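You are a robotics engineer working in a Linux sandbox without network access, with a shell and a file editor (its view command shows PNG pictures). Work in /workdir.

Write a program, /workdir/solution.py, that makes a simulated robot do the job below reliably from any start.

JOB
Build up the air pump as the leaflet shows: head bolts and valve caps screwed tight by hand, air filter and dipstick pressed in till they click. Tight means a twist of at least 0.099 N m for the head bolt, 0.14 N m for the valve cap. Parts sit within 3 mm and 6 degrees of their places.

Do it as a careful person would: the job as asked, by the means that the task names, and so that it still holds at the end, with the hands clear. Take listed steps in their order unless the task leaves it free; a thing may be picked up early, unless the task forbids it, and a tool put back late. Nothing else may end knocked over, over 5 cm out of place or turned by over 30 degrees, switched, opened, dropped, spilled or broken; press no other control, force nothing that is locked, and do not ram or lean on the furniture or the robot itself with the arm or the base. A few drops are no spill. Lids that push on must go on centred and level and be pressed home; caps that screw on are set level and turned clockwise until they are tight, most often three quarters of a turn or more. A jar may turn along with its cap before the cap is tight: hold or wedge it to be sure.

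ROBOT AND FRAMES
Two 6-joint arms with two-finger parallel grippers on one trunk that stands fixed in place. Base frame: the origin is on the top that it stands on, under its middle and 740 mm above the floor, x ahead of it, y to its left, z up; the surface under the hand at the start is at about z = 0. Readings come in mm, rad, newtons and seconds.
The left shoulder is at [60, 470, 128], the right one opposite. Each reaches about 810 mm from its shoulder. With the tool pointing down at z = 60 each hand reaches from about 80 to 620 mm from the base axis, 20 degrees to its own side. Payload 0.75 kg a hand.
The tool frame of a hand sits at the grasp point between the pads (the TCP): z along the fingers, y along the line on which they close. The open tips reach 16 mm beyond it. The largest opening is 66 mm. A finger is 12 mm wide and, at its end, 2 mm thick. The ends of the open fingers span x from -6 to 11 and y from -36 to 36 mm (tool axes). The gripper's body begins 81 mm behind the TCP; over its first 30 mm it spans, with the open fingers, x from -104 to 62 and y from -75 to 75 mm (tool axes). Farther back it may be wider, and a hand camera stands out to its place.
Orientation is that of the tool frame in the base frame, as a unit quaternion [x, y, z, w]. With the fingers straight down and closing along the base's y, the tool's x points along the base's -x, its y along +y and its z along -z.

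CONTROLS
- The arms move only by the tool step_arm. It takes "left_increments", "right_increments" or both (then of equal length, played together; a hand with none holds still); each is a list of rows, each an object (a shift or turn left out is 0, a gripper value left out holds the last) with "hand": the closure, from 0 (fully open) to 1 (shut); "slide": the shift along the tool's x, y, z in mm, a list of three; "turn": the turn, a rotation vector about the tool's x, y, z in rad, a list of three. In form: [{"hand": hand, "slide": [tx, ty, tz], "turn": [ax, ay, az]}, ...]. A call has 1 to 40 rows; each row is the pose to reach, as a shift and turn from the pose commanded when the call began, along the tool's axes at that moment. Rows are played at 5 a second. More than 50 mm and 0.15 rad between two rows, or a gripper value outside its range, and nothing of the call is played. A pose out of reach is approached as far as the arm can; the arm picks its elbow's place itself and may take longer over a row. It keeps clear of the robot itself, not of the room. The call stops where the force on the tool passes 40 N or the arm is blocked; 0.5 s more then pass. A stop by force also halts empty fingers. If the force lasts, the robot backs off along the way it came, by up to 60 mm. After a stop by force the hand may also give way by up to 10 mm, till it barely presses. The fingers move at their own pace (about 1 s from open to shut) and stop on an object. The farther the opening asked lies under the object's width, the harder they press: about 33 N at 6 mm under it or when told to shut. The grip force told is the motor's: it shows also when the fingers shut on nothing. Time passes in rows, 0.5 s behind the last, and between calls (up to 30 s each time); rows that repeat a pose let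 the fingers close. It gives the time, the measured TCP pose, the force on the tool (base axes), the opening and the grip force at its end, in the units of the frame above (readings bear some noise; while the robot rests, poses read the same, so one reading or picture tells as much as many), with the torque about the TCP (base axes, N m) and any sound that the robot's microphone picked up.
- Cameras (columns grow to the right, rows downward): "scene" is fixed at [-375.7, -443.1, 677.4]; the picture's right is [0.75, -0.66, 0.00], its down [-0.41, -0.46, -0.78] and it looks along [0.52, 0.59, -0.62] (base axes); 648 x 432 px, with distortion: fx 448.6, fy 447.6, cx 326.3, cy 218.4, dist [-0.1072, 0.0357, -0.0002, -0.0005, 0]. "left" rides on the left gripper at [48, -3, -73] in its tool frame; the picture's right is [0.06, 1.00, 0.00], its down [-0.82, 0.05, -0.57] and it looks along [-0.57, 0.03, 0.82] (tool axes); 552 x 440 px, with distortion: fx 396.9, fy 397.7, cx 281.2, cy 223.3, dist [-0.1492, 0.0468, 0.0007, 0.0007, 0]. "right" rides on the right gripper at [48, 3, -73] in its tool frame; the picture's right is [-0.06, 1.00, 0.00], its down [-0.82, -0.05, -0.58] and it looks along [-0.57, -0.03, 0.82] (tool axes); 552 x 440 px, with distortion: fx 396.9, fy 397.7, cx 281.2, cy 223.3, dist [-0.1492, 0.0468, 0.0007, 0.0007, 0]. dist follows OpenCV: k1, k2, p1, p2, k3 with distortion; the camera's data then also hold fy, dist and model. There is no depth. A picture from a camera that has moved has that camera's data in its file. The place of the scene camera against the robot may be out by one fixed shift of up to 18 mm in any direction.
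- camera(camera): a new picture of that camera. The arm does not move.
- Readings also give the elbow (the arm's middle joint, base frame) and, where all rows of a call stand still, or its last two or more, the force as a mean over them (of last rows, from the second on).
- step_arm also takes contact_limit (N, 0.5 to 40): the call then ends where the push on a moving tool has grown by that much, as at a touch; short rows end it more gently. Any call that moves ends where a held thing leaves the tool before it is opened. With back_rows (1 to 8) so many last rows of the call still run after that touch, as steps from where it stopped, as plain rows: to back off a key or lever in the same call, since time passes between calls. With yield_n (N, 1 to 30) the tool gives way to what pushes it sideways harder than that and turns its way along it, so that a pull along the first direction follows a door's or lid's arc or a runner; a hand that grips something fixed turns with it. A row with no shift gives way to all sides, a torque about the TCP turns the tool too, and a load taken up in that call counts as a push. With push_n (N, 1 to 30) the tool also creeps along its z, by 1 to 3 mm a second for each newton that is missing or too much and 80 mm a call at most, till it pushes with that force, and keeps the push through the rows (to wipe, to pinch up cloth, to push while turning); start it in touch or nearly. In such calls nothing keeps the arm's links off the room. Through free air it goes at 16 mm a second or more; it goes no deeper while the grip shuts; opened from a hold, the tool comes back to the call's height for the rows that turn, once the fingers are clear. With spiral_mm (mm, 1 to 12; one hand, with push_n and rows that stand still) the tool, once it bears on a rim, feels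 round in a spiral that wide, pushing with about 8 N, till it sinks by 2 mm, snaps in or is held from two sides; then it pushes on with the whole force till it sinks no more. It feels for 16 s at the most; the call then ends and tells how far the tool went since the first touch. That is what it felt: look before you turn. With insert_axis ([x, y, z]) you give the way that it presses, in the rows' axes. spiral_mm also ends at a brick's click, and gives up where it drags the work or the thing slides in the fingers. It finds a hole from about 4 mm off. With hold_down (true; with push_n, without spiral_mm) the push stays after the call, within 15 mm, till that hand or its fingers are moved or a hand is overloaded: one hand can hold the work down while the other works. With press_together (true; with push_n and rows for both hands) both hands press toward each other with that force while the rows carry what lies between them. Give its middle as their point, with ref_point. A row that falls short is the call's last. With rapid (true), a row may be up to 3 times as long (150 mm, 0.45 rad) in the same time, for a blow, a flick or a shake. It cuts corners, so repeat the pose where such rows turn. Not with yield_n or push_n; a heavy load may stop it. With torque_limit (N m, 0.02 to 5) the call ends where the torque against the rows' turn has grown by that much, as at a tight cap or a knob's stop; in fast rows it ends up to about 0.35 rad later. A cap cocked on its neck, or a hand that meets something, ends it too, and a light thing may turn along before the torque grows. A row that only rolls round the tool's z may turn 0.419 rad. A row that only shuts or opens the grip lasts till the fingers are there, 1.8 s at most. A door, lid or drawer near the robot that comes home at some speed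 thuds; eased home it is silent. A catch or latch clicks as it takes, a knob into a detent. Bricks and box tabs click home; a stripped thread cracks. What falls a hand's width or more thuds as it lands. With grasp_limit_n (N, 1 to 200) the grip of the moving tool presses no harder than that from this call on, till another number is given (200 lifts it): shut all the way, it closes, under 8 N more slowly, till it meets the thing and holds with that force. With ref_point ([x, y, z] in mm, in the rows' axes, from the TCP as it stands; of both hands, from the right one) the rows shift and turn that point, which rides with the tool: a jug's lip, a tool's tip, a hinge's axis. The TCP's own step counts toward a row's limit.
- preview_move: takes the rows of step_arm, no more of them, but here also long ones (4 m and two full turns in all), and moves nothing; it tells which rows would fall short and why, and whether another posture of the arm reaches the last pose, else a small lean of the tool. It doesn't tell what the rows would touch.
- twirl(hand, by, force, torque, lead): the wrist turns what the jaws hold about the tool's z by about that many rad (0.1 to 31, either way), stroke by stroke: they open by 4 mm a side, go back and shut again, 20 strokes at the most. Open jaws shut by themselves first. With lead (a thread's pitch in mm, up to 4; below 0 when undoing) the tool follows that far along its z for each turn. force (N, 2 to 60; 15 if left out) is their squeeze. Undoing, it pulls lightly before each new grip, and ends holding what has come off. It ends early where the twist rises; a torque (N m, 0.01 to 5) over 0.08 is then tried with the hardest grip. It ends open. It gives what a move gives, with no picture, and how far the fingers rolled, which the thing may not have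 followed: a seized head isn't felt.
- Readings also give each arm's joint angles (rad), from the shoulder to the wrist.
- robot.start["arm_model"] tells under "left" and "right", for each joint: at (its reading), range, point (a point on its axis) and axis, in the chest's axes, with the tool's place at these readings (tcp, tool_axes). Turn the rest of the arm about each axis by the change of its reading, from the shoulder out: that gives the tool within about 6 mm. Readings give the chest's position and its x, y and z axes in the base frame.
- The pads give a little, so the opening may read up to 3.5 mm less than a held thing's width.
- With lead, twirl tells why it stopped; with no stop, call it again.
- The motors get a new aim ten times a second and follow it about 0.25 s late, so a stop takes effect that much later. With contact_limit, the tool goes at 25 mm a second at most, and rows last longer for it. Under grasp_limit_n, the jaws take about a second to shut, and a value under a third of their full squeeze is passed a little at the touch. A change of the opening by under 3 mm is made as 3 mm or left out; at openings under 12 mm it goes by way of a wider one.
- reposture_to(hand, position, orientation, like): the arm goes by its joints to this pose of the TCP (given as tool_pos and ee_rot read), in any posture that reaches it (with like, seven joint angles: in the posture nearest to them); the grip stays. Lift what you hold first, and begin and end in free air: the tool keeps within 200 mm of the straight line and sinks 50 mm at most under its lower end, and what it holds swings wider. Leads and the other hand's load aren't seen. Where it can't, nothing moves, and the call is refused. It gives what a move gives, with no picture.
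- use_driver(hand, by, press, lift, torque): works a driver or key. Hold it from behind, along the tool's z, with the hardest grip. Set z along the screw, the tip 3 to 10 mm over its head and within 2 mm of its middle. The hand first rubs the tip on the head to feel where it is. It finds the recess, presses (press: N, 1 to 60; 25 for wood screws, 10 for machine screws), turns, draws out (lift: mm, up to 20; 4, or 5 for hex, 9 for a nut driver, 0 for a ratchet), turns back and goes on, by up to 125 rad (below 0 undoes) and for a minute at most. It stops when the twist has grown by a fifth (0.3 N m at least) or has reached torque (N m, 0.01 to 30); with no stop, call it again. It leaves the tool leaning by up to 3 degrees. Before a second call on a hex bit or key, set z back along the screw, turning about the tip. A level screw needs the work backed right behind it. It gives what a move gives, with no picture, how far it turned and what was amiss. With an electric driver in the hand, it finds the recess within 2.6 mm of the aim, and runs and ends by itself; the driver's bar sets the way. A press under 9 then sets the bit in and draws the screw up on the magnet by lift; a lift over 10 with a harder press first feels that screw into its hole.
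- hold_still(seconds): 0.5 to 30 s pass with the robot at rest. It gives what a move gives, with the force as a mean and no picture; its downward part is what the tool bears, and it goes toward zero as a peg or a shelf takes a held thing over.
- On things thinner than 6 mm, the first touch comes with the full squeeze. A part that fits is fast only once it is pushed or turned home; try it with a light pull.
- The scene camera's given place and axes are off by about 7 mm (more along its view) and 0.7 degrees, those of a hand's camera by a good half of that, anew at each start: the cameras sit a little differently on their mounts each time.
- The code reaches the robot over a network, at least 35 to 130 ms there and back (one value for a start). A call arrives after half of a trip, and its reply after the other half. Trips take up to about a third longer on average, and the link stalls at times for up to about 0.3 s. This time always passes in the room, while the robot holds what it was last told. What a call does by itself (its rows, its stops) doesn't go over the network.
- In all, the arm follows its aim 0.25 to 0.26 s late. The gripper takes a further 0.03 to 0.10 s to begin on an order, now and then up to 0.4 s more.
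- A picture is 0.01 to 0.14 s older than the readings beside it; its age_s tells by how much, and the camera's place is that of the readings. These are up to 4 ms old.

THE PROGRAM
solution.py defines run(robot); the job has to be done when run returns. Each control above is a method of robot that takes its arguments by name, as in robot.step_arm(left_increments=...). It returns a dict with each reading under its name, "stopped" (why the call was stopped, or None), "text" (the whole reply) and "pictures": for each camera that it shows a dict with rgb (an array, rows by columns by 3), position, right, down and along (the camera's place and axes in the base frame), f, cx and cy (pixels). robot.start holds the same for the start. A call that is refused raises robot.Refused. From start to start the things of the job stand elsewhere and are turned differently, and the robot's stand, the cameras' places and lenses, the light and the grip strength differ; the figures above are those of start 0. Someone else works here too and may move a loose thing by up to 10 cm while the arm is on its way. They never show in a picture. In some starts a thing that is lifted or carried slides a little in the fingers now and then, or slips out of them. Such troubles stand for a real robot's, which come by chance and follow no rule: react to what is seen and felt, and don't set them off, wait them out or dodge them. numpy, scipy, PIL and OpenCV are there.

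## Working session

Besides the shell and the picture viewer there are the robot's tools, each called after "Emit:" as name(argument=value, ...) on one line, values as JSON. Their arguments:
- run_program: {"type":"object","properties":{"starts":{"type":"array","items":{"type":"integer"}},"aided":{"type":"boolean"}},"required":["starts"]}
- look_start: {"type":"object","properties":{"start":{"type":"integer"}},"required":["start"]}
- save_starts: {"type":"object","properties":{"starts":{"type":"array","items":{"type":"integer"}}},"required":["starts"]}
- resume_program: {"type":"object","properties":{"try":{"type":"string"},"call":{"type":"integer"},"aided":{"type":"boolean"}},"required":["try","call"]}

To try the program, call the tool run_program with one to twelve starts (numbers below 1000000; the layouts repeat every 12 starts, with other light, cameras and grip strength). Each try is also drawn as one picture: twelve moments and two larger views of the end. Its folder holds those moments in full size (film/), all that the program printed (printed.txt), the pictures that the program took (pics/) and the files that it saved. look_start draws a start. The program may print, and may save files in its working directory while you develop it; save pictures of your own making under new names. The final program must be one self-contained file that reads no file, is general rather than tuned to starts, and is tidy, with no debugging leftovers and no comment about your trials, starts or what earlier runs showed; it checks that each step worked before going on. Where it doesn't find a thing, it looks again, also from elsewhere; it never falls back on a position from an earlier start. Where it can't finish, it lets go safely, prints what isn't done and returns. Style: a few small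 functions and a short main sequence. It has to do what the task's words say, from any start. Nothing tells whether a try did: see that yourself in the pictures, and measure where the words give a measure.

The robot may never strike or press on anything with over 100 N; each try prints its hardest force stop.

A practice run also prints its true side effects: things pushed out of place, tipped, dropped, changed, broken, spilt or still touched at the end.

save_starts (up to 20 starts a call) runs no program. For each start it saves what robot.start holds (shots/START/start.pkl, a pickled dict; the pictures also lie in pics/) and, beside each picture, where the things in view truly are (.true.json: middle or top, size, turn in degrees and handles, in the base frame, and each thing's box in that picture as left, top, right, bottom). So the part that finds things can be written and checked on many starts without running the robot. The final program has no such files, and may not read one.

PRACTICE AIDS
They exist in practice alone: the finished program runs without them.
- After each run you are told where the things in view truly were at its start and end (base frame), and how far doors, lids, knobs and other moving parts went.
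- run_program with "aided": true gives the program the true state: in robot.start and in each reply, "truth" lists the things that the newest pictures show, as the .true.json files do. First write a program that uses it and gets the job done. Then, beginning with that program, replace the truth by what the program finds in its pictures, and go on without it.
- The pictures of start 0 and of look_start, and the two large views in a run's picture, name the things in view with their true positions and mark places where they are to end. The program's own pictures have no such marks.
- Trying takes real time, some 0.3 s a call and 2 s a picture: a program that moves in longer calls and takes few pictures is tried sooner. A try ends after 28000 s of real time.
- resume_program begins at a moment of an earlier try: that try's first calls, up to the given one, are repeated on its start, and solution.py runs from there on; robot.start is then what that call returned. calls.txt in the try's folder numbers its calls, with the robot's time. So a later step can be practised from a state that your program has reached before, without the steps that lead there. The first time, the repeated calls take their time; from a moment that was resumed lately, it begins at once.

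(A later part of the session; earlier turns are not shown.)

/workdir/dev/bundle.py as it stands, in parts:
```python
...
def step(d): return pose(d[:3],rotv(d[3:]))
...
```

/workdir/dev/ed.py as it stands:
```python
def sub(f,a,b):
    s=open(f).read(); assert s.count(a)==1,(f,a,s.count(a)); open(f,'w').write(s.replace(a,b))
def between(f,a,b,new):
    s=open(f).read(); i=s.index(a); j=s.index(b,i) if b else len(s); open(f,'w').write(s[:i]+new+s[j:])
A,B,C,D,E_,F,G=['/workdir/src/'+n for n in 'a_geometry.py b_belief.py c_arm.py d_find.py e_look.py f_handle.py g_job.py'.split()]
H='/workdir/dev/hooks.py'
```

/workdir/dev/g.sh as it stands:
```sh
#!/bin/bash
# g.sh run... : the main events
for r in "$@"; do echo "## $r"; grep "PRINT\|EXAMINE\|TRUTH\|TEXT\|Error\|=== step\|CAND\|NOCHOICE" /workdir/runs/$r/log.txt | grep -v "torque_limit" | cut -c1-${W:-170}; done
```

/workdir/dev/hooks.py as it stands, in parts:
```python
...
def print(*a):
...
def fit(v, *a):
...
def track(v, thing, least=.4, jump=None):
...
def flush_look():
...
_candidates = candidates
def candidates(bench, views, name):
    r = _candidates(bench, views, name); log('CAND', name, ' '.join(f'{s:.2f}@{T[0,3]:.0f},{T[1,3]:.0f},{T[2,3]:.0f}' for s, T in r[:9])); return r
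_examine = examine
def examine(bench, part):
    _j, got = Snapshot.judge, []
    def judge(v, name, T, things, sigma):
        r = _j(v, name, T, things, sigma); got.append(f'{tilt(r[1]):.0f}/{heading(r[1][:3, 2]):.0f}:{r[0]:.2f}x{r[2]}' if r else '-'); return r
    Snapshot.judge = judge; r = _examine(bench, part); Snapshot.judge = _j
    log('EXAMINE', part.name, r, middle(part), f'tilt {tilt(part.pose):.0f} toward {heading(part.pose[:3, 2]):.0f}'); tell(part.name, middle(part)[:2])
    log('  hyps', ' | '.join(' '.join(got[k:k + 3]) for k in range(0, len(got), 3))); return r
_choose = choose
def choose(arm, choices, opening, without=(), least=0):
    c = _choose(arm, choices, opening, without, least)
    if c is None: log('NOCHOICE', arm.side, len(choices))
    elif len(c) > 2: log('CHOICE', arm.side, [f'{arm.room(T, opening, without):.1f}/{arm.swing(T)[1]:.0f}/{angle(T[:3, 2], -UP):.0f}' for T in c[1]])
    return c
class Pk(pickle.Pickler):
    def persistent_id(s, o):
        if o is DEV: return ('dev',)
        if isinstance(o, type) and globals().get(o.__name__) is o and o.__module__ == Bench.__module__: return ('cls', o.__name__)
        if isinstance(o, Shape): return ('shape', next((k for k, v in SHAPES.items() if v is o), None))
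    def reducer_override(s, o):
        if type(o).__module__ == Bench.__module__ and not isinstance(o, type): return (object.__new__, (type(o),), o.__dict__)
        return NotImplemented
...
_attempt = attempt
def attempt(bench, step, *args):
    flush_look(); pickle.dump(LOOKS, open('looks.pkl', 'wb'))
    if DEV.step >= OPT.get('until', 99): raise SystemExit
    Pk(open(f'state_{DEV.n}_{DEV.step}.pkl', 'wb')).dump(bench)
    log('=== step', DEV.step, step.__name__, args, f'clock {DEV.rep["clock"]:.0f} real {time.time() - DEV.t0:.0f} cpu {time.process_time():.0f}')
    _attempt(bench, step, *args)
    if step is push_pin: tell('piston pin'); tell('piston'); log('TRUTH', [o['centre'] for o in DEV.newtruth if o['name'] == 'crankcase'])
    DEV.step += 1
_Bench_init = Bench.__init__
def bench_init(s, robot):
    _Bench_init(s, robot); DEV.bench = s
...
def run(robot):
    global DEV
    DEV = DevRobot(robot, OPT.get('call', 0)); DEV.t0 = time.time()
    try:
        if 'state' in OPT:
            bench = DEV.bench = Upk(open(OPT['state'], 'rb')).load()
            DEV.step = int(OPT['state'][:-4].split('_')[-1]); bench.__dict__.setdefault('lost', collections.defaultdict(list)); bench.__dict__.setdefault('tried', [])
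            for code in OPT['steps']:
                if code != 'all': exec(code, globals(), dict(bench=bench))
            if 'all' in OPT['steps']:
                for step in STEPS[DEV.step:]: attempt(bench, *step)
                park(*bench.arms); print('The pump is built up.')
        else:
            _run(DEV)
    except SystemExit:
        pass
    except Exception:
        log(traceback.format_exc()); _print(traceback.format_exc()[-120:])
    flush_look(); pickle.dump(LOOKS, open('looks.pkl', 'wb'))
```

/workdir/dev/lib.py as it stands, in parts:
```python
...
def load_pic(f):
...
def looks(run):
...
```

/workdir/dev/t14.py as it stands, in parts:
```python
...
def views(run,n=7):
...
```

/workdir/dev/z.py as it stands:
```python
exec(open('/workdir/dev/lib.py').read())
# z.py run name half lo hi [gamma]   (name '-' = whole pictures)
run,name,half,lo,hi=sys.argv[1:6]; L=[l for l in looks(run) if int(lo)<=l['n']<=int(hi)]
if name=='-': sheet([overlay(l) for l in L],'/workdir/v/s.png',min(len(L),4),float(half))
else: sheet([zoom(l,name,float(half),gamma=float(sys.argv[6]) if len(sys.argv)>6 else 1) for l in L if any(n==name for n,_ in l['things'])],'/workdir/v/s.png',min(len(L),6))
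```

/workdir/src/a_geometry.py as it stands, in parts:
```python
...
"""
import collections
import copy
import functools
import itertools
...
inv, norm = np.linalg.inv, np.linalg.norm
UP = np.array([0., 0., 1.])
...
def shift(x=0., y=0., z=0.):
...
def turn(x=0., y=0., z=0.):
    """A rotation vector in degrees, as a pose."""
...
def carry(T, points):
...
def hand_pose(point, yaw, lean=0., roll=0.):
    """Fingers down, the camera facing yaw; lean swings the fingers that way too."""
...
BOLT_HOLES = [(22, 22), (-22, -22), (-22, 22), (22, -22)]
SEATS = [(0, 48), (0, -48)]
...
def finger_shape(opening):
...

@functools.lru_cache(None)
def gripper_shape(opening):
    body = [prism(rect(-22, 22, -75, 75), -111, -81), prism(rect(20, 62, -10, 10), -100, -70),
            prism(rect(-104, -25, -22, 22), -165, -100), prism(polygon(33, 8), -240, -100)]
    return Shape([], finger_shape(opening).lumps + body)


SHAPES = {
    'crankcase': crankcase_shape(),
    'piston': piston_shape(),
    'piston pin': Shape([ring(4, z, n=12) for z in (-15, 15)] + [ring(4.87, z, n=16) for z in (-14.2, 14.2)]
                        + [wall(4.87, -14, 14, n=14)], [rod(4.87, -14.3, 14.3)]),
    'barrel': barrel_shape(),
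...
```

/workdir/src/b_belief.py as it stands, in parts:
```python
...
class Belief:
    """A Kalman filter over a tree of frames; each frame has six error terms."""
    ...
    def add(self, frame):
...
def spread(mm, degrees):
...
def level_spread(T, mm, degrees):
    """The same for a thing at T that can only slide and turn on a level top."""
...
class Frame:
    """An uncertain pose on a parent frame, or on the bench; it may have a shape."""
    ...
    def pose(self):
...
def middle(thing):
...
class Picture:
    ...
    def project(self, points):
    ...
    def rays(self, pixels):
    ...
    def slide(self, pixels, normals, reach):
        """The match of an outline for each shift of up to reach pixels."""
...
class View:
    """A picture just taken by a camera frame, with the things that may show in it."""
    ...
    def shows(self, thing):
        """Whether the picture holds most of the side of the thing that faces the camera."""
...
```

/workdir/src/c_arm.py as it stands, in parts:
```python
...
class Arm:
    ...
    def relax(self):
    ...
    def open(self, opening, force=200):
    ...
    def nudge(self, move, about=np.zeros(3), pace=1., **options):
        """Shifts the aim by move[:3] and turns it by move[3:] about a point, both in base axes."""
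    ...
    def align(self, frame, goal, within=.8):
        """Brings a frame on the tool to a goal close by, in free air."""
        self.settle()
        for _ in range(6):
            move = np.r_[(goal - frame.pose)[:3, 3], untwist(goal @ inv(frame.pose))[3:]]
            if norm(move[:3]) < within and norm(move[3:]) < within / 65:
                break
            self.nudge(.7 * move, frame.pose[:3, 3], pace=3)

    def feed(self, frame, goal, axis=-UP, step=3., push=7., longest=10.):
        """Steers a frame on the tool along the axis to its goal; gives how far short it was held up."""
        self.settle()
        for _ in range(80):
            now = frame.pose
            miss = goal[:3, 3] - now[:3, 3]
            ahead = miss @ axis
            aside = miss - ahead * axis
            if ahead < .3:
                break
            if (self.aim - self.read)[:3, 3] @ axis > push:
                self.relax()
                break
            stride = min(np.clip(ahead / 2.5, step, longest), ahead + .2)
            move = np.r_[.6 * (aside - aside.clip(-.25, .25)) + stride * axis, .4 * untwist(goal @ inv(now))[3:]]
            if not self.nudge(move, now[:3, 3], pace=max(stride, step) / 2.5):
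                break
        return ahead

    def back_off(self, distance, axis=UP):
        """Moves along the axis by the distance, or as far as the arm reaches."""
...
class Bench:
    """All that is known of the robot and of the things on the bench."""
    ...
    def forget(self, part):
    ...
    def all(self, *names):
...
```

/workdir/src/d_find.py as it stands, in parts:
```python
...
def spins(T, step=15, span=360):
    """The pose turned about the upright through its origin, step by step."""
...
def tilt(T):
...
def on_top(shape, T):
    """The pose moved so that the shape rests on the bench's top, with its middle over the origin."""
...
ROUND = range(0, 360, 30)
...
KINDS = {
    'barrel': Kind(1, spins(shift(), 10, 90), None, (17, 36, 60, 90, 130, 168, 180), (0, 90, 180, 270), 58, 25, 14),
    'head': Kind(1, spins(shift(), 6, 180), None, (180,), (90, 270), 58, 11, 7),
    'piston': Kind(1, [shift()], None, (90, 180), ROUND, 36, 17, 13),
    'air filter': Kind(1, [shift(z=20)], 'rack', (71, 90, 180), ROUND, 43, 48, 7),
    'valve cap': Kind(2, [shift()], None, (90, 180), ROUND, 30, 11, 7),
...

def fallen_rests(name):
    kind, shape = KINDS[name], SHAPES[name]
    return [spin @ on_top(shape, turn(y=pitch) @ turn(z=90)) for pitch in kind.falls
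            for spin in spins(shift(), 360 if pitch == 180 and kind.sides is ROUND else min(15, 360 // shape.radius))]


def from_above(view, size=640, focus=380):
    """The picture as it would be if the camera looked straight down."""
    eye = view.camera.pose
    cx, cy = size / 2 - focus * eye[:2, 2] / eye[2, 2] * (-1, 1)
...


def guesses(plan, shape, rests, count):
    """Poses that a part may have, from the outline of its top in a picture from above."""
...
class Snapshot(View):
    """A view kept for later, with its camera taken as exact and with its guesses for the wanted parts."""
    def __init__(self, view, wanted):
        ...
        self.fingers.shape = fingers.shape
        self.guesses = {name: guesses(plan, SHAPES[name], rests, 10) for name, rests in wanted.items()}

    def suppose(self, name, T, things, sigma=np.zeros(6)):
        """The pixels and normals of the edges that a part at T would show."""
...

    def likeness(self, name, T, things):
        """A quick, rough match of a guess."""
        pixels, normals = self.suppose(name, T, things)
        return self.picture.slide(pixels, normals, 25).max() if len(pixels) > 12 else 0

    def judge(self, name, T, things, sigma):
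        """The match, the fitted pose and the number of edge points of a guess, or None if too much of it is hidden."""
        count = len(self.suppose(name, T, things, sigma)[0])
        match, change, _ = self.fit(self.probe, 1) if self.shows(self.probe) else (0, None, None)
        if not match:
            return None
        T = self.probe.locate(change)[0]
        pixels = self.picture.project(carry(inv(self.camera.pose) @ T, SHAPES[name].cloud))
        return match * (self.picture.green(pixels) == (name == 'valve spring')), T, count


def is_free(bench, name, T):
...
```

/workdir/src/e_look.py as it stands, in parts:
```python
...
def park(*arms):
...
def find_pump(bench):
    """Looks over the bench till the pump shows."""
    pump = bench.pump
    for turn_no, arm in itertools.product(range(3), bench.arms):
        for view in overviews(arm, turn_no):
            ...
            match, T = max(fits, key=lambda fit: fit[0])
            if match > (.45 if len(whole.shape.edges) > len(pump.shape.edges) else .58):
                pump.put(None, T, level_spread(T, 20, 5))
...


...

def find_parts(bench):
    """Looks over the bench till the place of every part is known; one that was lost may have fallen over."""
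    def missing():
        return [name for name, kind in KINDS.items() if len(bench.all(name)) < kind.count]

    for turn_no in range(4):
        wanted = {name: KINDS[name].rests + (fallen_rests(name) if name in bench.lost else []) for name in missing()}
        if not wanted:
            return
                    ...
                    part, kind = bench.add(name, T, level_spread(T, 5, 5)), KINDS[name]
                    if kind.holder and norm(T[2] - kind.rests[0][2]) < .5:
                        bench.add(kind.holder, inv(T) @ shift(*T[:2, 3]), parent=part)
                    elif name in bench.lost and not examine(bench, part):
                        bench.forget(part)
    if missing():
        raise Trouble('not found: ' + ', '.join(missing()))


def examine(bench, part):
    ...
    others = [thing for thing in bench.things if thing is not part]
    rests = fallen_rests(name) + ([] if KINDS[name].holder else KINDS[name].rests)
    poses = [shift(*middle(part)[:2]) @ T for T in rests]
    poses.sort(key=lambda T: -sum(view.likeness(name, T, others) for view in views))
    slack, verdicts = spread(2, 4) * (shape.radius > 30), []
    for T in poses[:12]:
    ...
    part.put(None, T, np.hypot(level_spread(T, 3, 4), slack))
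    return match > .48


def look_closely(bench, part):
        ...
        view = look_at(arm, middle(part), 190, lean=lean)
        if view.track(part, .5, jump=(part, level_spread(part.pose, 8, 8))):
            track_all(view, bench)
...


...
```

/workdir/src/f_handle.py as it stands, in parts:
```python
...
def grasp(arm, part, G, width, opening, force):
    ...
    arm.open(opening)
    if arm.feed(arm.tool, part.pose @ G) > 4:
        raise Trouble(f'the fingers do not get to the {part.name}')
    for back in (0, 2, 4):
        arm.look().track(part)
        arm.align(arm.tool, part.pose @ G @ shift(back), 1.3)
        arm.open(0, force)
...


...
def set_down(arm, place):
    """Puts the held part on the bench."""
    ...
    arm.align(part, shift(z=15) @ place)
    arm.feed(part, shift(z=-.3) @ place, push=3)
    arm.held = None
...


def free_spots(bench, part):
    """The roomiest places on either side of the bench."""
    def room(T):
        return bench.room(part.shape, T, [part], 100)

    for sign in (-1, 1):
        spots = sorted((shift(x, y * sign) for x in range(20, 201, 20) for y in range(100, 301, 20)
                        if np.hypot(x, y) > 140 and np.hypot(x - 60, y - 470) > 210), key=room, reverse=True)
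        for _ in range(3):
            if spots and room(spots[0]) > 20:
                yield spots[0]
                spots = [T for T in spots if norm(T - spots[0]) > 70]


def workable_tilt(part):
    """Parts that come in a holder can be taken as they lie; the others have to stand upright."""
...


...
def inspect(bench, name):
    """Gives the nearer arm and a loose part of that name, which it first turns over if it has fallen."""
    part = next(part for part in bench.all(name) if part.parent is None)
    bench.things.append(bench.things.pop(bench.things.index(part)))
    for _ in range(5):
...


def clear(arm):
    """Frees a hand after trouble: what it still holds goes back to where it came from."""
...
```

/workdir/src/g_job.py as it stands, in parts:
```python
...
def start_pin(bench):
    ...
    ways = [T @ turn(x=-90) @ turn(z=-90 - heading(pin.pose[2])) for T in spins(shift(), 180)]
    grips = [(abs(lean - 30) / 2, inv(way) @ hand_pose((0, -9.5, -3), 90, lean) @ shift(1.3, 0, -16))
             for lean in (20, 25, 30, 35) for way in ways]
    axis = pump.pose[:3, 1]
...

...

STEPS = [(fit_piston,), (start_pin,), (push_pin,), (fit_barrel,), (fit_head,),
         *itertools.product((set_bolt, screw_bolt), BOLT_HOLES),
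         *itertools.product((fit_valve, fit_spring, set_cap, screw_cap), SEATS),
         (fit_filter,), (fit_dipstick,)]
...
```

View /workdir/v/s.png

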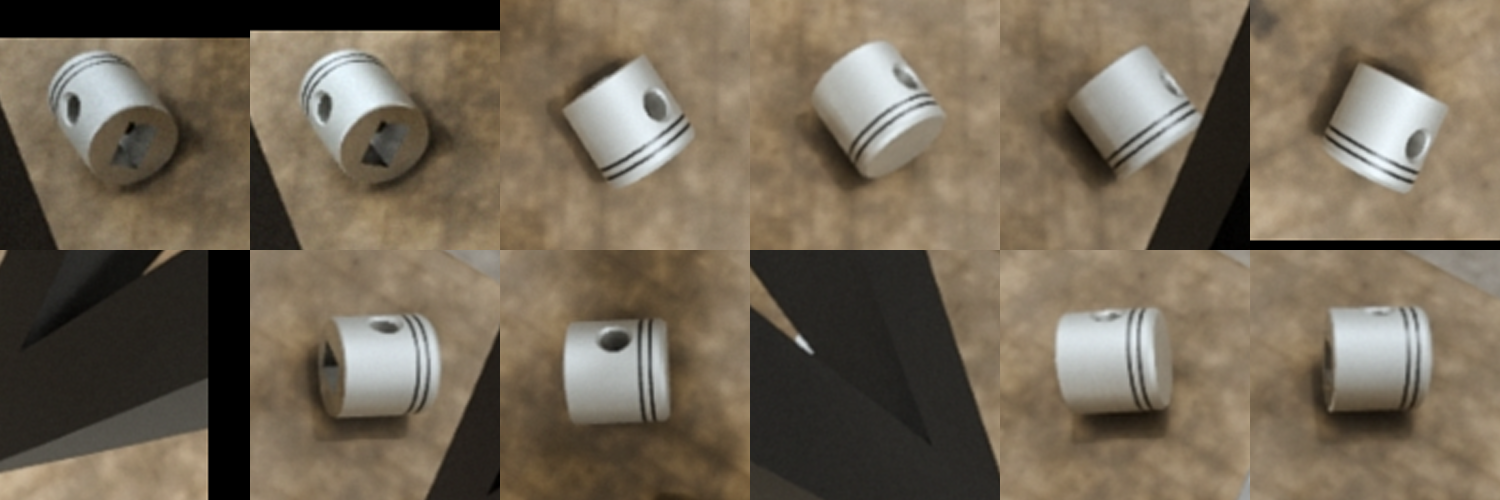

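```bash
cd /workdir; cp -r src src_old4; cat > /tmp/e.py <<'E'
exec(open('/workdir/dev/ed.py').read())
# force stops
sub(C,"""            if norm(move[:3]) < within and norm(move[3:]) < within / 65:
                break
            self.nudge(.7 * move, frame.pose[:3, 3], pace=3)
""","""            if norm(move[:3]) < within and norm(move[3:]) < within / 65:
                break
            self.nudge(.7 * move, frame.pose[:3, 3], pace=3)
            if norm(self.force) > 15:
                return self.relax()
""")
sub(C,"step=3., push=7., longest=10.):","step=3., push=7., longest=10., force=20.):")
sub(C,"if (self.aim - self.read)[:3, 3] @ axis > push:","if (self.aim - self.read)[:3, 3] @ axis > push or -self.force @ axis > force:")
sub(F,"""    if arm.feed(arm.tool, part.pose @ G) > 4:
        raise""","""    short = arm.feed(arm.tool, part.pose @ G, step=2, force=10)
    if short > 4:
        raise""")
sub(F,"arm.align(arm.tool, part.pose @ G @ shift(back), 1.3)","arm.align(arm.tool, shift(z=max(short, 0)) @ part.pose @ G @ shift(back), 1.3)")
sub(F,"arm.feed(part, shift(z=-.3) @ place, push=3)","arm.feed(part, shift(z=-.3) @ place, step=2, push=3, force=10)")
# pin
sub(G,"""hand_pose((0, -9.5, -3), 90, lean) @ shift(1.3, 0, -16))
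             for lean in (20, 25, 30, 35) for way in ways]""","""hand_pose((0, -9.5, z), 90, lean) @ shift(1.3, 0, -16))
             for lean, z in ((15, -1.6), (20, -3), (25, -3), (30, -3), (35, -3)) for way in ways]""")
# search
between(D,"def fallen_rests(name):","def from_above(","""@functools.lru_cache(None)
def all_rests(name):
    \"\"\"How a part may lie once it has been lost.\"\"\"
    kind, shape = KINDS[name], SHAPES[name]
    fallen = [spin @ on_top(shape, turn(y=pitch) @ turn(z=90)) for pitch in kind.falls
              for spin in spins(shift(), 360 if pitch == 180 and kind.sides is ROUND else min(15, 360 // shape.radius))]
    return kind.rests + fallen


""")
sub(D,"guesses(plan, SHAPES[name], rests, 10)","guesses(plan, SHAPES[name], rests, 30)")
between(D,"    def likeness(self","    def judge(self","""    def likeness(self, name, T, things):
        \"\"\"A quick, rough match of a guess, and the guess slid to where it matches best.\"\"\"
        pixels, normals = self.suppose(name, T, things)
        if len(pixels) < 12:
            return 0, T
        score, eye, centre = self.picture.slide(pixels, normals, 25), self.camera.pose, middle(self.probe)
        pixel = self.picture.project(carry(inv(eye), [centre])) + cv2.minMaxLoc(score)[3] - 25
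        ray, sight = eye[:3, :3] @ self.picture.rays(pixel)[0], centre - eye[:3, 3]
        return score.max(), shift(*ray * sight[2] / ray[2] - sight) @ T

    def in_sight(self, name, T, things):
        self.suppose(name, T, things)
        return self.shows(self.probe)

""")
between(D,"def candidates(",None,'''def candidates(bench, views, name):
    """The (score, pose) of all that looks like the part in these views, the best first."""
    def judge(view, T):
        return view.judge(name, T, bench.things, level_spread(T, 3, 4))

    def place(T):
        return carry(T, SHAPES[name].middle)

    found = []
    for view in views:
        open_guesses = (T for T in view.guesses[name] if is_free(bench, name, T) and view.in_sight(name, T, bench.things))
        for T in itertools.islice(open_guesses, 5 + KINDS[name].count):
            if name in bench.lost:
                poses = (shift(*place(T)[:2]) @ rest for rest in all_rests(name))
                T = max((view.likeness(name, pose, bench.things) for pose in poses), key=lambda pair: pair[0])[1]
            first = judge(view, T)
            if first and first[0] > .4:
                fits = [first] + list(filter(None, (judge(other, first[1]) for other in views if other is not view)))
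                doubt = sum(.1 for old in bench.lost.get(name, ()) if norm(old - place(T)) < 12)
                found.append(((sum(fit[0] for fit in fits) + .3) / (len(fits) + 1) - doubt, first[1]))
    found.sort(key=lambda pair: -pair[0])
    return [pair for k, pair in enumerate(found) if all(norm(place(pair[1]) - place(T)) > 10 for _, T in found[:k])]
''')
sub(E_,"KINDS[name].rests + (fallen_rests(name) if name in bench.lost else []) for name","all_rests(name) if name in bench.lost else KINDS[name].rests for name")
between(E_,"                    if kind.holder and norm(T[2]","    if missing():\n        raise","""                    if name in bench.lost and not examine(bench, part):
                        bench.forget(part)
                    elif kind.holder and norm(part.pose[2] - kind.rests[0][2]) < 2:
                        bench.add(kind.holder, inv(part.pose) @ shift(*part.pose[:2, 3]), parent=part)
""")
sub(E_,"""    rests = fallen_rests(name) + ([] if KINDS[name].holder else KINDS[name].rests)
    poses = [shift(*middle(part)[:2]) @ T for T in rests]
    poses.sort(key=lambda T: -sum(view.likeness(name, T, others) for view in views))
""","""    poses = [shift(*middle(part)[:2]) @ T for T in all_rests(name)]
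    poses.sort(key=lambda T: -sum(view.likeness(name, T, others)[0] for view in views))
""")
E
python3 /tmp/e.py; cat > dev/t28.py <<'E'
exec(open('/workdir/dev/lib.py').read())
# candidates in recorded overviews: run names lo hi [lost]
run,names,lo,hi=sys.argv[1:5]; lost=len(sys.argv)>5
L=[l for l in looks(run) if int(lo)<=l['n']<=int(hi)]
bench=Bench.__new__(Bench); bench.belief=Belief(); bench.lost={n:[] for n in names.split(',')} if lost else {}
bench.things=[Frame(bench.belief,None,T,name=n) for n,T in L[-1]['things'] if n]
names=list(KINDS) if names=='all' else names.split(',')
t0=time.time(); views=[]
for l in L:
    b=Belief(); f=Frame(b,None,l['tool']); f.shape=finger_shape(l['opening'])
    views.append(Snapshot(View(load_pic(l['file']),Frame(b,None,l['cam']),[f]),{n:all_rests(n) if lost else KINDS[n].rests for n in names}))
print(run,len(L),'views',f'{time.time()-t0:.0f}s')
for name in names:
    r=candidates(bench,views,name)
    print(f'{time.time()-t0:.0f}s',name,' '.join(f'{s:.2f}@{carry(T,SHAPES[name].middle).round()}t{tilt(T):.0f}' for s,T in r[:7]))
    if len(names)>1:
        for s,T in r:
            if s>.35 and len(bench.all(name))<KINDS[name].count and is_free(bench,name,T): bench.add(name,T)
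E
python3 dev/t28.py 038_start0 piston 161 221 lost; python3 dev/t28.py 038_start0 piston 222 273 lost;  python3 dev/t28.py 038_start0 piston 274 328 lost; python3 dev/t28.py 038_start0 "piston pin" 578 633 lost; python3 dev/t28.py 038_start0 all 70 122
```

```text
038_start0 13 views 7s
13s piston 0.51@[-12. 158.  18.]t90 0.37@[-29. 178.  18.]t90
038_start0 12 views 6s
10s piston 0.36@[ -8. 158.  17.]t0
038_start0 12 views 6s
13s piston 0.49@[-11. 159.  18.]t90
038_start0 13 views 7s
17s piston pin 0.63@[  55. -107.    5.]t90 0.52@[  60. -106.   21.]t90
038_start0 12 views 15s
18s barrel 0.64@[ 24. 269.  25.]t0
24s head 0.66@[149. 225.  14.]t0
26s piston 0.53@[  1. 102.  17.]t0
30s air filter 0.66@[221. 335.  49.]t0
33s valve cap 0.65@[ 121. -200.   10.]t0 0.64@[242. -34.  10.]t0
38s valve spring 0.76@[ 75. -54.   7.]t0 0.72@[  50. -251.    7.]t0
42s head bolt 0.53@[ 210. -168.   57.]t0 0.48@[ 209. -132.   57.]t0 0.46@[ 211. -204.   57.]t0 0.45@[ 212. -238.   57.]t0 0.25@[118.  59.  57.]t0 0.24@[116.  11.  57.]t0
47s piston pin 0.62@[  24. -103.   21.]t90 0.41@[207.  58.  21.]t90 0.40@[  17. -118.   21.]t90 0.39@[205.  68.  21.]t90 0.36@[ 223. -220.   21.]t90 0.34@[208.  90.  21.]t90 0.32@[247. 276.  21.]t90
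49s dipstick 0.56@[221. 273.  25.]t0 0.30@[  22. -143.   25.]t0 0.26@[191. 126.  25.]t0 0.23@[ 46. -73.  25.]t0 0.22@[103. -26.  25.]t0
53s valve 0.63@[ 104. -142.    7.]t0 0.61@[  27. -175.    7.]t0 0.38@[  37. -102.    7.]t0 0.36@[ 29. -78.   7.]t0 0.35@[  32. -120.    7.]t0 0.35@[  21. -121.    7.]t0
```

```bash
cd /workdir; for r in 029_start8 029_start11 030_start8 030_start10 037_start0; do dev/g.sh $r | grep -A5 -m1 "slipped\|left the tool\|dropped" | cut -c1-150; done
```

```text
[343] TEXT step_arm {} stopped in row 11 (left hand): the held thing left the tool; the commanded pose is now the measured one
[343] PRINT fit_barrel: the left hand was stopped on its way
[401] CAND barrel 0.39@22,212,-0 0.39@21,210,0
[453] CAND barrel 0.43@22,212,-0 0.43@21,210,0
[461] PRINT fit_barrel: the barrel is not where it was
[519] CAND barrel 0.43@21,210,-0 0.33@21,210,-0
[624] TEXT step_arm {} stopped in row 15 (left hand): the held thing left the tool; the commanded pose is now the measured one
[624] PRINT fit_barrel: the left hand was stopped on its way
[682] CAND barrel 0.35@110,200,0
[734] CAND barrel 0.36@110,200,0
[789] CAND barrel 0.34@110,200,0
[789] PRINT fit_barrel: not found: barrel
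[1653] TEXT step_arm {} stopped in row 3 (right hand): the held thing left the tool; the commanded pose is now the measured one
[1657] PRINT set_cap: the valve cap has slipped
[1741] CAND valve cap 0.56@164,-246,0 0.56@164,-243,0 0.37@519,-307,0 0.37@520,-291,0 0.35@221,246,0
[1890] PRINT set_cap: the valve cap does not go in
[1907] TEXT step_arm {} stops so far: 1, the hardest at 44 N | stopped in row 3 (right hand): the force on the tool passed its limit at 44 N (the read
[2100] PRINT set_cap: the valve cap does not go in
[161] PRINT fit_piston: the piston was dropped on purpose
[221] CAND piston 0.56@74,76,18 0.32@92,58,18
[240] EXAMINE piston False [73.35 60.45 18.00] tilt 90 toward -68
[240] TRUTH piston [([75.0, 61.0, 18.0], 90.0, 89, [0.0, 36.0])]
[293] CAND piston 0.46@74,76,18
[312] EXAMINE piston False [73.11 60.06 18.00] tilt 90 toward -69
```

```bash
cd /workdir; (python3 dev/t28.py 029_start8 barrel 345 401 lost; python3 dev/t28.py 029_start11 barrel 626 682 lost;  python3 dev/t28.py 030_start8 "valve cap" 1690 1741 lost) & (python3 dev/t28.py 037_start0 piston 162 221 lost; dev/g.sh 030_start10 | head -30 | tail -18 ); wait; python3 dev/z.py 037_start0 piston 50 222 240
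```

```text
037_start0 13 views 8s
18s piston 0.58@[74. 60. 18.]t90 0.35@[ 217. -263.   17.]t180 0.34@[247. -33.  17.]t180
[122] CAND head bolt 0.49@212,-130,5 0.46@214,-236,5 0.46@213,-163,5 0.45@213,-199,5 0.23@118,11,5 0.23@118,11,5
[122] CAND piston pin 0.63@30,-101,21 0.62@26,-101,21 0.61@26,-101,21 0.61@36,-98,21 0.52@343,-57,21 0.49@340,-68,21 0.32@59,-20,21
[122] CAND dipstick 0.59@219,275,4 0.35@119,146,4 0.26@109,77,4 0.23@24,-142,4
[122] CAND valve 0.66@63,-54,-0 0.66@63,-50,0 0.66@63,-51,0 0.59@138,-249,-0 0.43@191,-1,-0 0.41@38,-83,-0
[193] TRUTH piston [([154.0, 50.0, 82.0], -90.0, 0, [65.0, 99.0])]
[193] === step 1 start_pin () clock 260 real 445 cpu 68
[227] PRINT start_pin: the fingers missed the piston pin
[242] PRINT start_pin: the piston pin is not where it was
[298] CAND piston pin 0.39@223,362,21 0.37@521,-285,21 0.30@79,115,21 0.25@34,-96,21
[306] PRINT start_pin: the piston pin is not where it was
[366] CAND piston pin 0.44@56,-57,21 0.43@93,-4,21 0.40@107,16,21 0.40@38,-94,21 0.39@103,6,21 0.39@42,-98,21 0.37@42,-105,21 0.37@36,-116,21 0.33@35,-85,21
[377] PRINT start_pin: the piston pin is not where it was
[433] CAND piston pin 0.50@341,-67,21 0.48@329,-62,21 0.44@341,-65,21 0.42@197,63,21 0.38@29,-113,21 0.36@50,-59,21 0.36@58,-34,21 0.34@61,-43,21 0.31@37,-100,21
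[443] PRINT start_pin: the piston pin is not where it was
[499] CAND piston pin 0.31@222,362,21 0.28@78,116,21 0.26@34,-95,21
[554] CAND piston pin 0.40@47,304,21 0.39@115,-17,21 0.38@93,-5,21 0.38@42,-97,21 0.37@182,-11,21 0.37@35,-85,21 0.36@106,5,21 0.35@57,-56,21 0.34@42,-106,21
[562] PRINT start_pin: the piston pin is not where it was
[564] PRINT Stopped: the piston pin is not where it was. Not done: start_pin, push_pin, fit_barrel, fit_head, set_bolt, set_bolt, set_bolt, set_bolt, screw_bolt, screw_bo
029_start8 13 views 90s
175s barrel 0.71@[ 17. 207.  31.]t168 0.45@[ 246. -226.   29.]t90 0.42@[ 317. -162.   38.]t130 0.35@[ 32. 216.  29.]t90 0.31@[72. 15. 29.]t90 0.29@[263. 280.  37.]t60 0.28@[  35. -101.   29.]t90
029_start11 13 views 93s
168s barrel 0.66@[119. 192.  38.]t36 0.45@[ 133. -105.   37.]t60 0.43@[ 239. -162.   29.]t90 0.39@[ 144. -106.   38.]t60 0.37@[190. 105.  29.]t90 0.35@[193. 119.  29.]t90 0.33@[-44. 268.  29.]t90
030_start8 12 views 5s
13s valve cap 0.66@[ 163. -245.   12.]t180 0.42@[227. 373.  15.]t90 0.41@[  24. -109.   15.]t90 0.37@[ 522. -305.   12.]t180 0.36@[ 531. -314.   15.]t90 0.32@[ 79. 132.  15.]t90 0.29@[ 207. -266.   15.]t90
```

View /workdir/v/s.png

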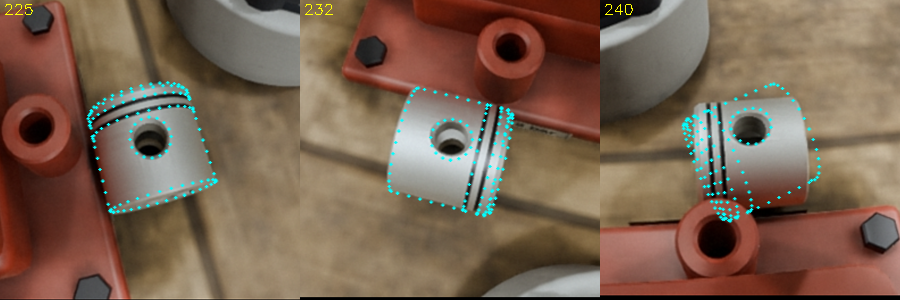

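```bash
cd /workdir; grep -h "hyps" runs/037_start0/log.txt runs/038_start0/log.txt | cut -c1-420; grep -h "track loose piston " runs/038_start0/log.txt | awk -F'[][]' '$2>=343 && $2<=463' | grep -v pin | cut -c1-60 | head -30
```

```text
[240]   hyps 180/-54:0.28x94 180/-40:0.24x100 180/-100:0.36x85 | 0/31:0.29x144 0/19:0.24x136 0/83:0.28x134 | 90/1:0.28x130 90/-1:0.23x130 90/-3:0.27x125 | 90/1:0.28x146 90/-1:0.23x130 90/2:0.27x122 | 90/-2:0.27x120 90/-2:0.23x130 90/-4:0.26x126 | 90/-5:0.24x119 90/-2:0.23x130 90/-4:0.26x126 | 90/17:0.19x147 90/4:0.19x128 90/3:0.27x107 | 90/-52:0.24x132 90/-68:0.21x119 90/-66:0.17x129 | 90/-68:0.22x131 90/-89:0.51x116
[312]   hyps 180/-53:0.27x91 180/-66:0.22x103 180/-73:0.35x84 | 0/28:0.30x144 0/49:0.23x137 0/84:0.27x136 | 90/-2:0.29x130 90/-1:0.25x130 90/-5:0.23x125 | 90/0:0.26x146 90/-1:0.25x130 90/2:0.29x124 | 90/-2:0.26x120 90/-1:0.24x130 90/2:0.29x125 | 90/-4:0.26x119 90/-2:0.24x130 90/-3:0.23x124 | 90/10:0.25x147 90/3:0.22x127 90/1:0.22x109 | 90/-50:0.19x132 90/-66:0.18x116 90/-64:0.17x131 | 90/-69:0.21x131 90/-89:0.52x116 
[387]   hyps 180/-135:0.27x90 180/-65:0.25x103 180/-111:0.33x87 | 0/-138:0.31x145 0/-156:0.23x137 0/93:0.25x133 | 90/-2:0.28x133 90/-1:0.24x130 90/-3:0.24x124 | 90/1:0.27x146 90/-1:0.22x130 90/-2:0.20x122 | 90/-3:0.25x120 90/-1:0.24x130 90/-5:0.23x124 | 90/-7:0.24x119 90/-2:0.23x130 90/-3:0.24x126 | 90/10:0.24x147 90/-0:0.23x126 90/1:0.24x108 | 90/-66:0.20x131 90/-81:0.29x114 90/-79:0.27x121 | 90/-55:0.22x132 90/-70:
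[343]   hyps 90/126:0.50x147 90/126:0.59x150 90/125:0.57x130 | 90/126:0.50x147 90/126:0.59x150 90/125:0.57x130 | 180/-147:0.40x90 180/-163:0.21x113 180/-129:0.19x109 | 0/60:0.29x144 0/58:0.24x145 0/33:0.24x143 | 90/136:0.25x133 90/126:0.59x147 90/126:0.56x126 | 90/125:0.50x147 90/126:0.59x150 90/125:0.57x130 | 90/-58:0.23x131 90/-55:0.36x130 90/-55:0.35x147 | 90/-54:0.26x132 90/-54:0.35x132 90/-55:0.35x147 | 90/-145:
[399]   hyps 90/-180:0.58x130 90/-180:0.61x147 90/-180:0.59x128 | 0/8:0.33x146 0/10:0.21x147 0/16:0.26x141 | 90/-0:0.40x116 90/-0:0.36x128 90/1:0.34x147 | 180/-176:0.33x92 180/-140:0.18x114 180/-168:0.26x112 | 90/-180:0.58x122 90/-180:0.61x147 90/-180:0.59x128 | 90/180:0.54x147 90/-180:0.61x147 90/-180:0.59x128 | 90/-91:0.25x130 90/-90:0.20x135 90/-90:0.21x138 | 90/91:0.23x147 90/86:0.16x118 90/92:0.27x131 | 90/176:0
[463]   hyps 0/118:0.53x113 0/131:0.69x144 0/-36:0.72x144 | 180/-2:0.17x36 180/-38:0.61x112 180/31:0.61x111 | 90/7:0.13x119 90/7:0.19x129 90/9:0.18x147 | 90/-7:0.10x121 90/3:0.19x129 90/7:0.17x144 | 90/0:0.11x119 90/6:0.19x128 90/8:0.18x147 | 90/179:0.11x121 90/-177:0.16x147 90/176:0.22x128 | 90/173:0.10x120 90/177:0.17x147 90/168:0.23x129 | 90/23:0.14x119 90/31:0.19x128 90/10:0.16x147 | 90/-161:0.16x123 90/-151:0.18
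[651]   hyps 90/-87:0.57x72 90/-92:0.57x70 90/-87:0.69x72 | 90/93:0.57x72 90/88:0.57x70 90/93:0.69x72 | 90/-86:0.57x73 90/-92:0.57x70 90/-87:0.69x72 | 90/94:0.57x73 90/88:0.57x70 90/93:0.69x72 | 90/-87:0.57x73 90/-92:0.57x70 90/-87:0.69x72 | 90/93:0.57x73 90/88:0.57x70 90/93:0.69x72 | 90/-72:0.26x73 90/-86:0.65x74 90/-86:0.69x72 | 90/108:0.27x73 90/94:0.64x74 90/94:0.69x72 | 90/-46:0.10x73 90/-54:0.23x67 90/-57:0.26x
[724]   hyps 90/-29:0.66x69 90/-29:0.80x72 90/-29:0.67x71 | 90/151:0.66x69 90/151:0.80x72 90/151:0.67x71 | 90/-28:0.64x74 90/-29:0.80x72 90/-29:0.67x71 | 90/152:0.64x74 90/151:0.80x72 90/151:0.67x71 | 90/-29:0.66x70 90/-29:0.80x72 90/-29:0.67x72 | 90/151:0.66x70 90/151:0.80x72 90/151:0.67x72 | 90/-47:0.30x70 90/-29:0.80x72 90/-29:0.67x73 | 90/134:0.30x70 90/151:0.80x72 90/151:0.67x73 | 90/166:0.30x73 90/151:0.80x70 9
[826]   hyps 90/-180:0.71x73 90/180:0.75x71 90/-180:0.74x72 | 90/0:0.71x73 90/-0:0.75x71 90/0:0.74x72 | 90/-180:0.70x73 90/180:0.75x71 90/-180:0.74x72 | 90/0:0.70x73 90/-0:0.75x71 90/0:0.74x72 | 90/-0:0.69x74 90/-0:0.75x71 90/0:0.74x72 | 90/180:0.69x74 90/180:0.75x71 90/-180:0.74x72 | 90/-163:0.26x73 90/180:0.75x72 90/-179:0.74x72 | 90/17:0.26x73 90/-0:0.75x72 90/1:0.74x72 | 90/-21:0.23x71 90/-1:0.75x72 90/0:0.73x70 
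[946]   hyps 90/-76:0.65x74 90/-75:0.63x70 90/-76:0.74x72 | 90/104:0.65x74 90/105:0.63x70 90/104:0.74x72 | 90/-76:0.65x73 90/-75:0.63x70 90/-76:0.74x72 | 90/104:0.65x73 90/105:0.63x70 90/104:0.74x72 | 90/-75:0.63x69 90/-75:0.63x69 90/-76:0.74x72 | 90/105:0.63x69 90/105:0.63x69 90/104:0.74x72 | 90/-94:0.26x73 90/-86:0.39x74 90/-76:0.72x70 | 90/86:0.26x73 90/94:0.39x74 90/104:0.72x70 | 90/-54:0.21x70 90/-64:0.38x73 90/
[1047]   hyps 90/-30:0.62x69 90/-31:0.79x72 90/-31:0.67x71 | 90/150:0.62x69 90/149:0.79x72 90/149:0.67x71 | 90/-31:0.61x70 90/-31:0.79x72 90/-31:0.67x71 | 90/149:0.61x70 90/149:0.79x72 90/149:0.67x71 | 90/-30:0.62x74 90/-31:0.79x72 90/-31:0.67x71 | 90/150:0.62x74 90/149:0.79x72 90/149:0.67x71 | 90/-48:0.27x69 90/-31:0.78x72 90/-31:0.66x72 | 90/132:0.27x69 90/149:0.78x72 90/149:0.66x72 | 90/-62:0.18x74 90/-46:0.28x70 
[1133]   hyps 90/-179:0.67x73 90/-180:0.75x71 90/-179:0.74x72 | 90/1:0.67x73 90/0:0.75x71 90/1:0.74x72 | 90/-179:0.67x73 90/-180:0.75x71 90/-179:0.74x72 | 90/1:0.67x73 90/0:0.75x71 90/1:0.74x72 | 90/-1:0.64x74 90/0:0.75x71 90/1:0.74x72 | 90/179:0.64x74 90/-180:0.75x71 90/-179:0.74x72 | 90/-98:0.23x74 90/-92:0.30x72 90/-95:0.31x73 | 90/82:0.23x74 90/89:0.30x72 90/85:0.32x73 | 90/-102:0.25x73 90/-104:0.20x73 90/-100:0.
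[348]   track loose piston 0.58 moved [-0.11 -0.09  0.11] at
[348]   track loose piston 0.58 moved [0.00 0.01 0.07] at [ 
[357]   track loose piston 0.63 moved [-0.09 -0.19  0.10] at
[360]   track loose piston 0.66 moved [ 0.16 -0.03  0.14] at
[367]   track loose piston 0.66 moved [ 0.07 -0.12 -0.06] at
[404]   track loose piston 0.56 moved [-0.16 -0.00  0.05] at
[404]   track loose piston 0.56 moved [0.00 0.00 0.03] at [ 
[416]   track loose piston 0.62 moved [ 0.14 -0.07  0.34] at
[419]   track loose piston 0.60 moved [ 0.27 -0.21 -0.12] at
[426]   track loose piston 0.59 moved [0.05 0.11 0.12] at [ 
```

```bash
cd /workdir; cat > /tmp/e.py <<'E'
exec(open('/workdir/dev/ed.py').read())
sub(E_,"""    poses = [shift(*middle(part)[:2]) @ T for T in all_rests(name)]
    poses.sort(key=lambda T: -sum(view.likeness(name, T, others)[0] for view in views))
    slack, verdicts = spread(2, 4) * (shape.radius > 30), []
    for T in poses[:12]:
        fits = []
""","""    rough = [[view.likeness(name, shift(*middle(part)[:2]) @ T, others) for view in views] for T in all_rests(name)]
    slack, verdicts = spread(2, 4) * (shape.radius > 30), []
    for pairs in sorted(rough, key=lambda pairs: -sum(score for score, _ in pairs))[:12]:
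        fits, T = [], max(pairs, key=lambda pair: pair[0])[1]
""")
sub(E_,"return match > .48","return match > .45")
sub(E_,"if view.track(part, .5, jump=(part, level_spread(part.pose, 8, 8))):","if view.track(part, .45, jump=(part, level_spread(part.pose, 8, 8))):")
sub(E_,"""    pump = bench.pump
    for turn_no, arm in""","""    pump, least = bench.pump, .45 if any(part.parent for part in bench.all('barrel')) else .58
    for turn_no, arm in""")
sub(E_,"if match > (.45 if len(whole.shape.edges) > len(pump.shape.edges) else .58):","if match > least:")
between(F,"def free_spots(","def workable_tilt(",'''def free_spots(bench, part):
    """Roomy places on either side of the bench, as near the middle of that side as may be."""
    def room(T):
        return bench.room(part.shape, T, [part], 80)

    for sign in (-1, 1):
        spots = [shift(x, y * sign) for x in range(20, 201, 20) for y in range(100, 301, 20)
                 if np.hypot(x, y) > 140 and np.hypot(x - 60, y - 470) > 210]
        spots = sorted((T for T in spots if room(T) > 20), key=lambda T: norm(T - shift(110, 180 * sign)) / 5 - room(T))
        for _ in range(3):
            yield from spots[:1]
            spots = [T for T in spots if norm(T - spots[0]) > 70]


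''')
sub(F,"""    part = next(part for part in bench.all(name) if part.parent is None)
""","""    find_parts(bench)
    part = next(part for part in bench.all(name) if part.parent is None)
""")
between(F,"def clear(arm):",None,'''def clear(*arms):
    """Frees the hands after trouble: what they still hold goes back to where it came from."""
    for arm in arms:
        arm.relax()
        if arm.held:
            arm.feed(arm.tool, shift(z=40) @ arm.tool.pose, UP, step=4, push=15)
            set_down(arm, arm.source)
        elif arm.room(arm.tool.pose, arm.widest) < 15:
            arm.back_off(45)
''')
between(G,"STEPS = [",None,'''STEPS = [(set_up,), (fit_piston,), (start_pin,), (push_pin,), (fit_barrel,), (fit_head,),
         *itertools.product((set_bolt, screw_bolt), BOLT_HOLES),
         *itertools.product((fit_valve, fit_spring, set_cap, screw_cap), SEATS),
         (fit_filter,), (fit_dipstick,)]


def attempt(bench, step, *args):
    """Does a step; after trouble it frees the hands, looks anew and tries again. Tells whether it worked."""
    for try_no in range(8):
        try:
            if try_no:
                clear(*bench.arms)
                find_pump(bench)
            step(bench, *args)
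            return True
        except (Trouble, bench.robot.Refused) as trouble:
            print(f'{step.__name__}: {trouble}')
    return False


def run(robot):
    bench, to_do = Bench(robot), list(STEPS)
    while to_do and attempt(bench, *to_do[0]):
        to_do.pop(0)
    with contextlib.suppress(Trouble, robot.Refused):
        clear(*bench.arms)
        park(*bench.arms)
    print('Not done: ' + ', '.join(step[0].__name__ for step in to_do) if to_do else 'The pump is built up.')
''')
sub(A,"import collections\n","import collections\nimport contextlib\n")
sub(H,"""def attempt(bench, step, *args):
    flush_look()""","""def attempt(bench, step, *args):
    if step is set_up: return _attempt(bench, step)
    flush_look()""")
sub(H,"    _attempt(bench, step, *args)\n","    ok = _attempt(bench, step, *args)\n")
sub(H,"    DEV.step += 1\n","    DEV.step += 1\n    return ok\n")
sub(H,"for step in STEPS[DEV.step:]: attempt(bench, *step)\n                park(*bench.arms); print('The pump is built up.')","ok = all(attempt(bench, *step) for step in STEPS[DEV.step + 1:])\n                park(*bench.arms); print('The pump is built up.' if ok else 'Not done')")
E
python3 /tmp/e.py; python3 dev/build.py all from=038_start0:535 drop=$((2+8+16+32)) until=6 clock=9000
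```

```text
{'steps': ['all'], 'state': '/workdir/runs/038_start0/state_535_1.pkl', 'call': 535, 'drop': 58, 'until': 6, 'clock': 9000} 1834
```

Emit:
resume_program(try="038_start0", call=535, aided=true)

```text
start 0: the program ran to its end; ended at 2562 s after 964 calls; force stops 0; side effects: none; picture: runs/039_start0/film.png
truly, at the start (base frame, mm): piston middle [0.0, 104.0, 17.0], turned -96.0 degrees; piston pin middle [25.0, -100.0, 21.0], turned 1.0 degrees; cylinder barrel middle [24.0, 270.0, 28.0], turned -77.0 degrees; cylinder head middle [148.0, 226.0, 14.0], turned -98.0 degrees; brass valve middle [27.0, -173.0, 7.0], turned -67.0 degrees; valve spring middle [75.0, -56.0, 8.0], turned -68.0 degrees; brass valve middle [103.0, -141.0, 7.0], turned -115.0 degrees; valve spring middle [48.0, -248.0, 8.0], turned -115.0 degrees; head bolt middle [210.0, -131.0, 57.0], turned -90.0 degrees; head bolt middle [210.0, -167.0, 57.0], turned -90.0 degrees; head bolt middle [210.0, -203.0, 57.0], turned -90.0 degrees; head bolt middle [210.0, -239.0, 57.0], turned -90.0 degrees; valve cap middle [244.0, -33.0, 11.0], turned -55.0 degrees; valve cap middle [120.0, -198.0, 11.0], turned -68.0 degrees; air filter middle [220.0, 336.0, 50.0], turned -90.0 degrees; dipstick middle [220.0, 274.0, 26.0], turned -90.0 degrees
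truly, at the end (base frame, mm): piston middle [155.0, 47.0, 82.0], turned -90.0 degrees; cylinder barrel middle [-33.0, 275.0, 29.0], turned 164.0 degrees; cylinder head middle [148.0, 226.0, 14.0], turned -98.0 degrees; brass valve middle [27.0, -173.0, 7.0], turned -67.0 degrees; valve spring middle [75.0, -56.0, 8.0], turned -68.0 degrees; brass valve middle [103.0, -141.0, 7.0], turned -115.0 degrees; valve spring middle [48.0, -248.0, 8.0], turned -115.0 degrees; head bolt middle [210.0, -131.0, 57.0], turned -90.0 degrees; head bolt middle [210.0, -167.0, 57.0], turned -90.0 degrees; head bolt middle [210.0, -203.0, 57.0], turned -90.0 degrees; head bolt middle [210.0, -239.0, 57.0], turned -90.0 degrees; valve cap middle [244.0, -33.0, 11.0], turned -55.0 degrees; valve cap middle [120.0, -198.0, 11.0], turned -68.0 degrees; air filter middle [220.0, 336.0, 50.0], turned -90.0 degrees; dipstick middle [220.0, 274.0, 26.0], turned -90.0 degrees; silicone spray can middle [543.0, 495.0, 100.0], turned -84.0 degrees
[579] start_pin: the piston pin was dropped on purpose
[741] start_pin: the piston pin does not sit right
[890] fit_barrel: the barrel was dropped on purpose
[991] fit_barrel: no hand has room to take the barrel
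[1000] fit_barrel: the barrel is not where it was
[1099] fit_barrel: no hand has room to take the barrel
[1113] fit_barrel: the barrel is not where it was
[1218] fit_barrel: the barrel is not where it was
[1392] fit_barrel: the barrel is not where it was
[1497] fit_barrel: the barrel is not where it was
[1499] Not done
```

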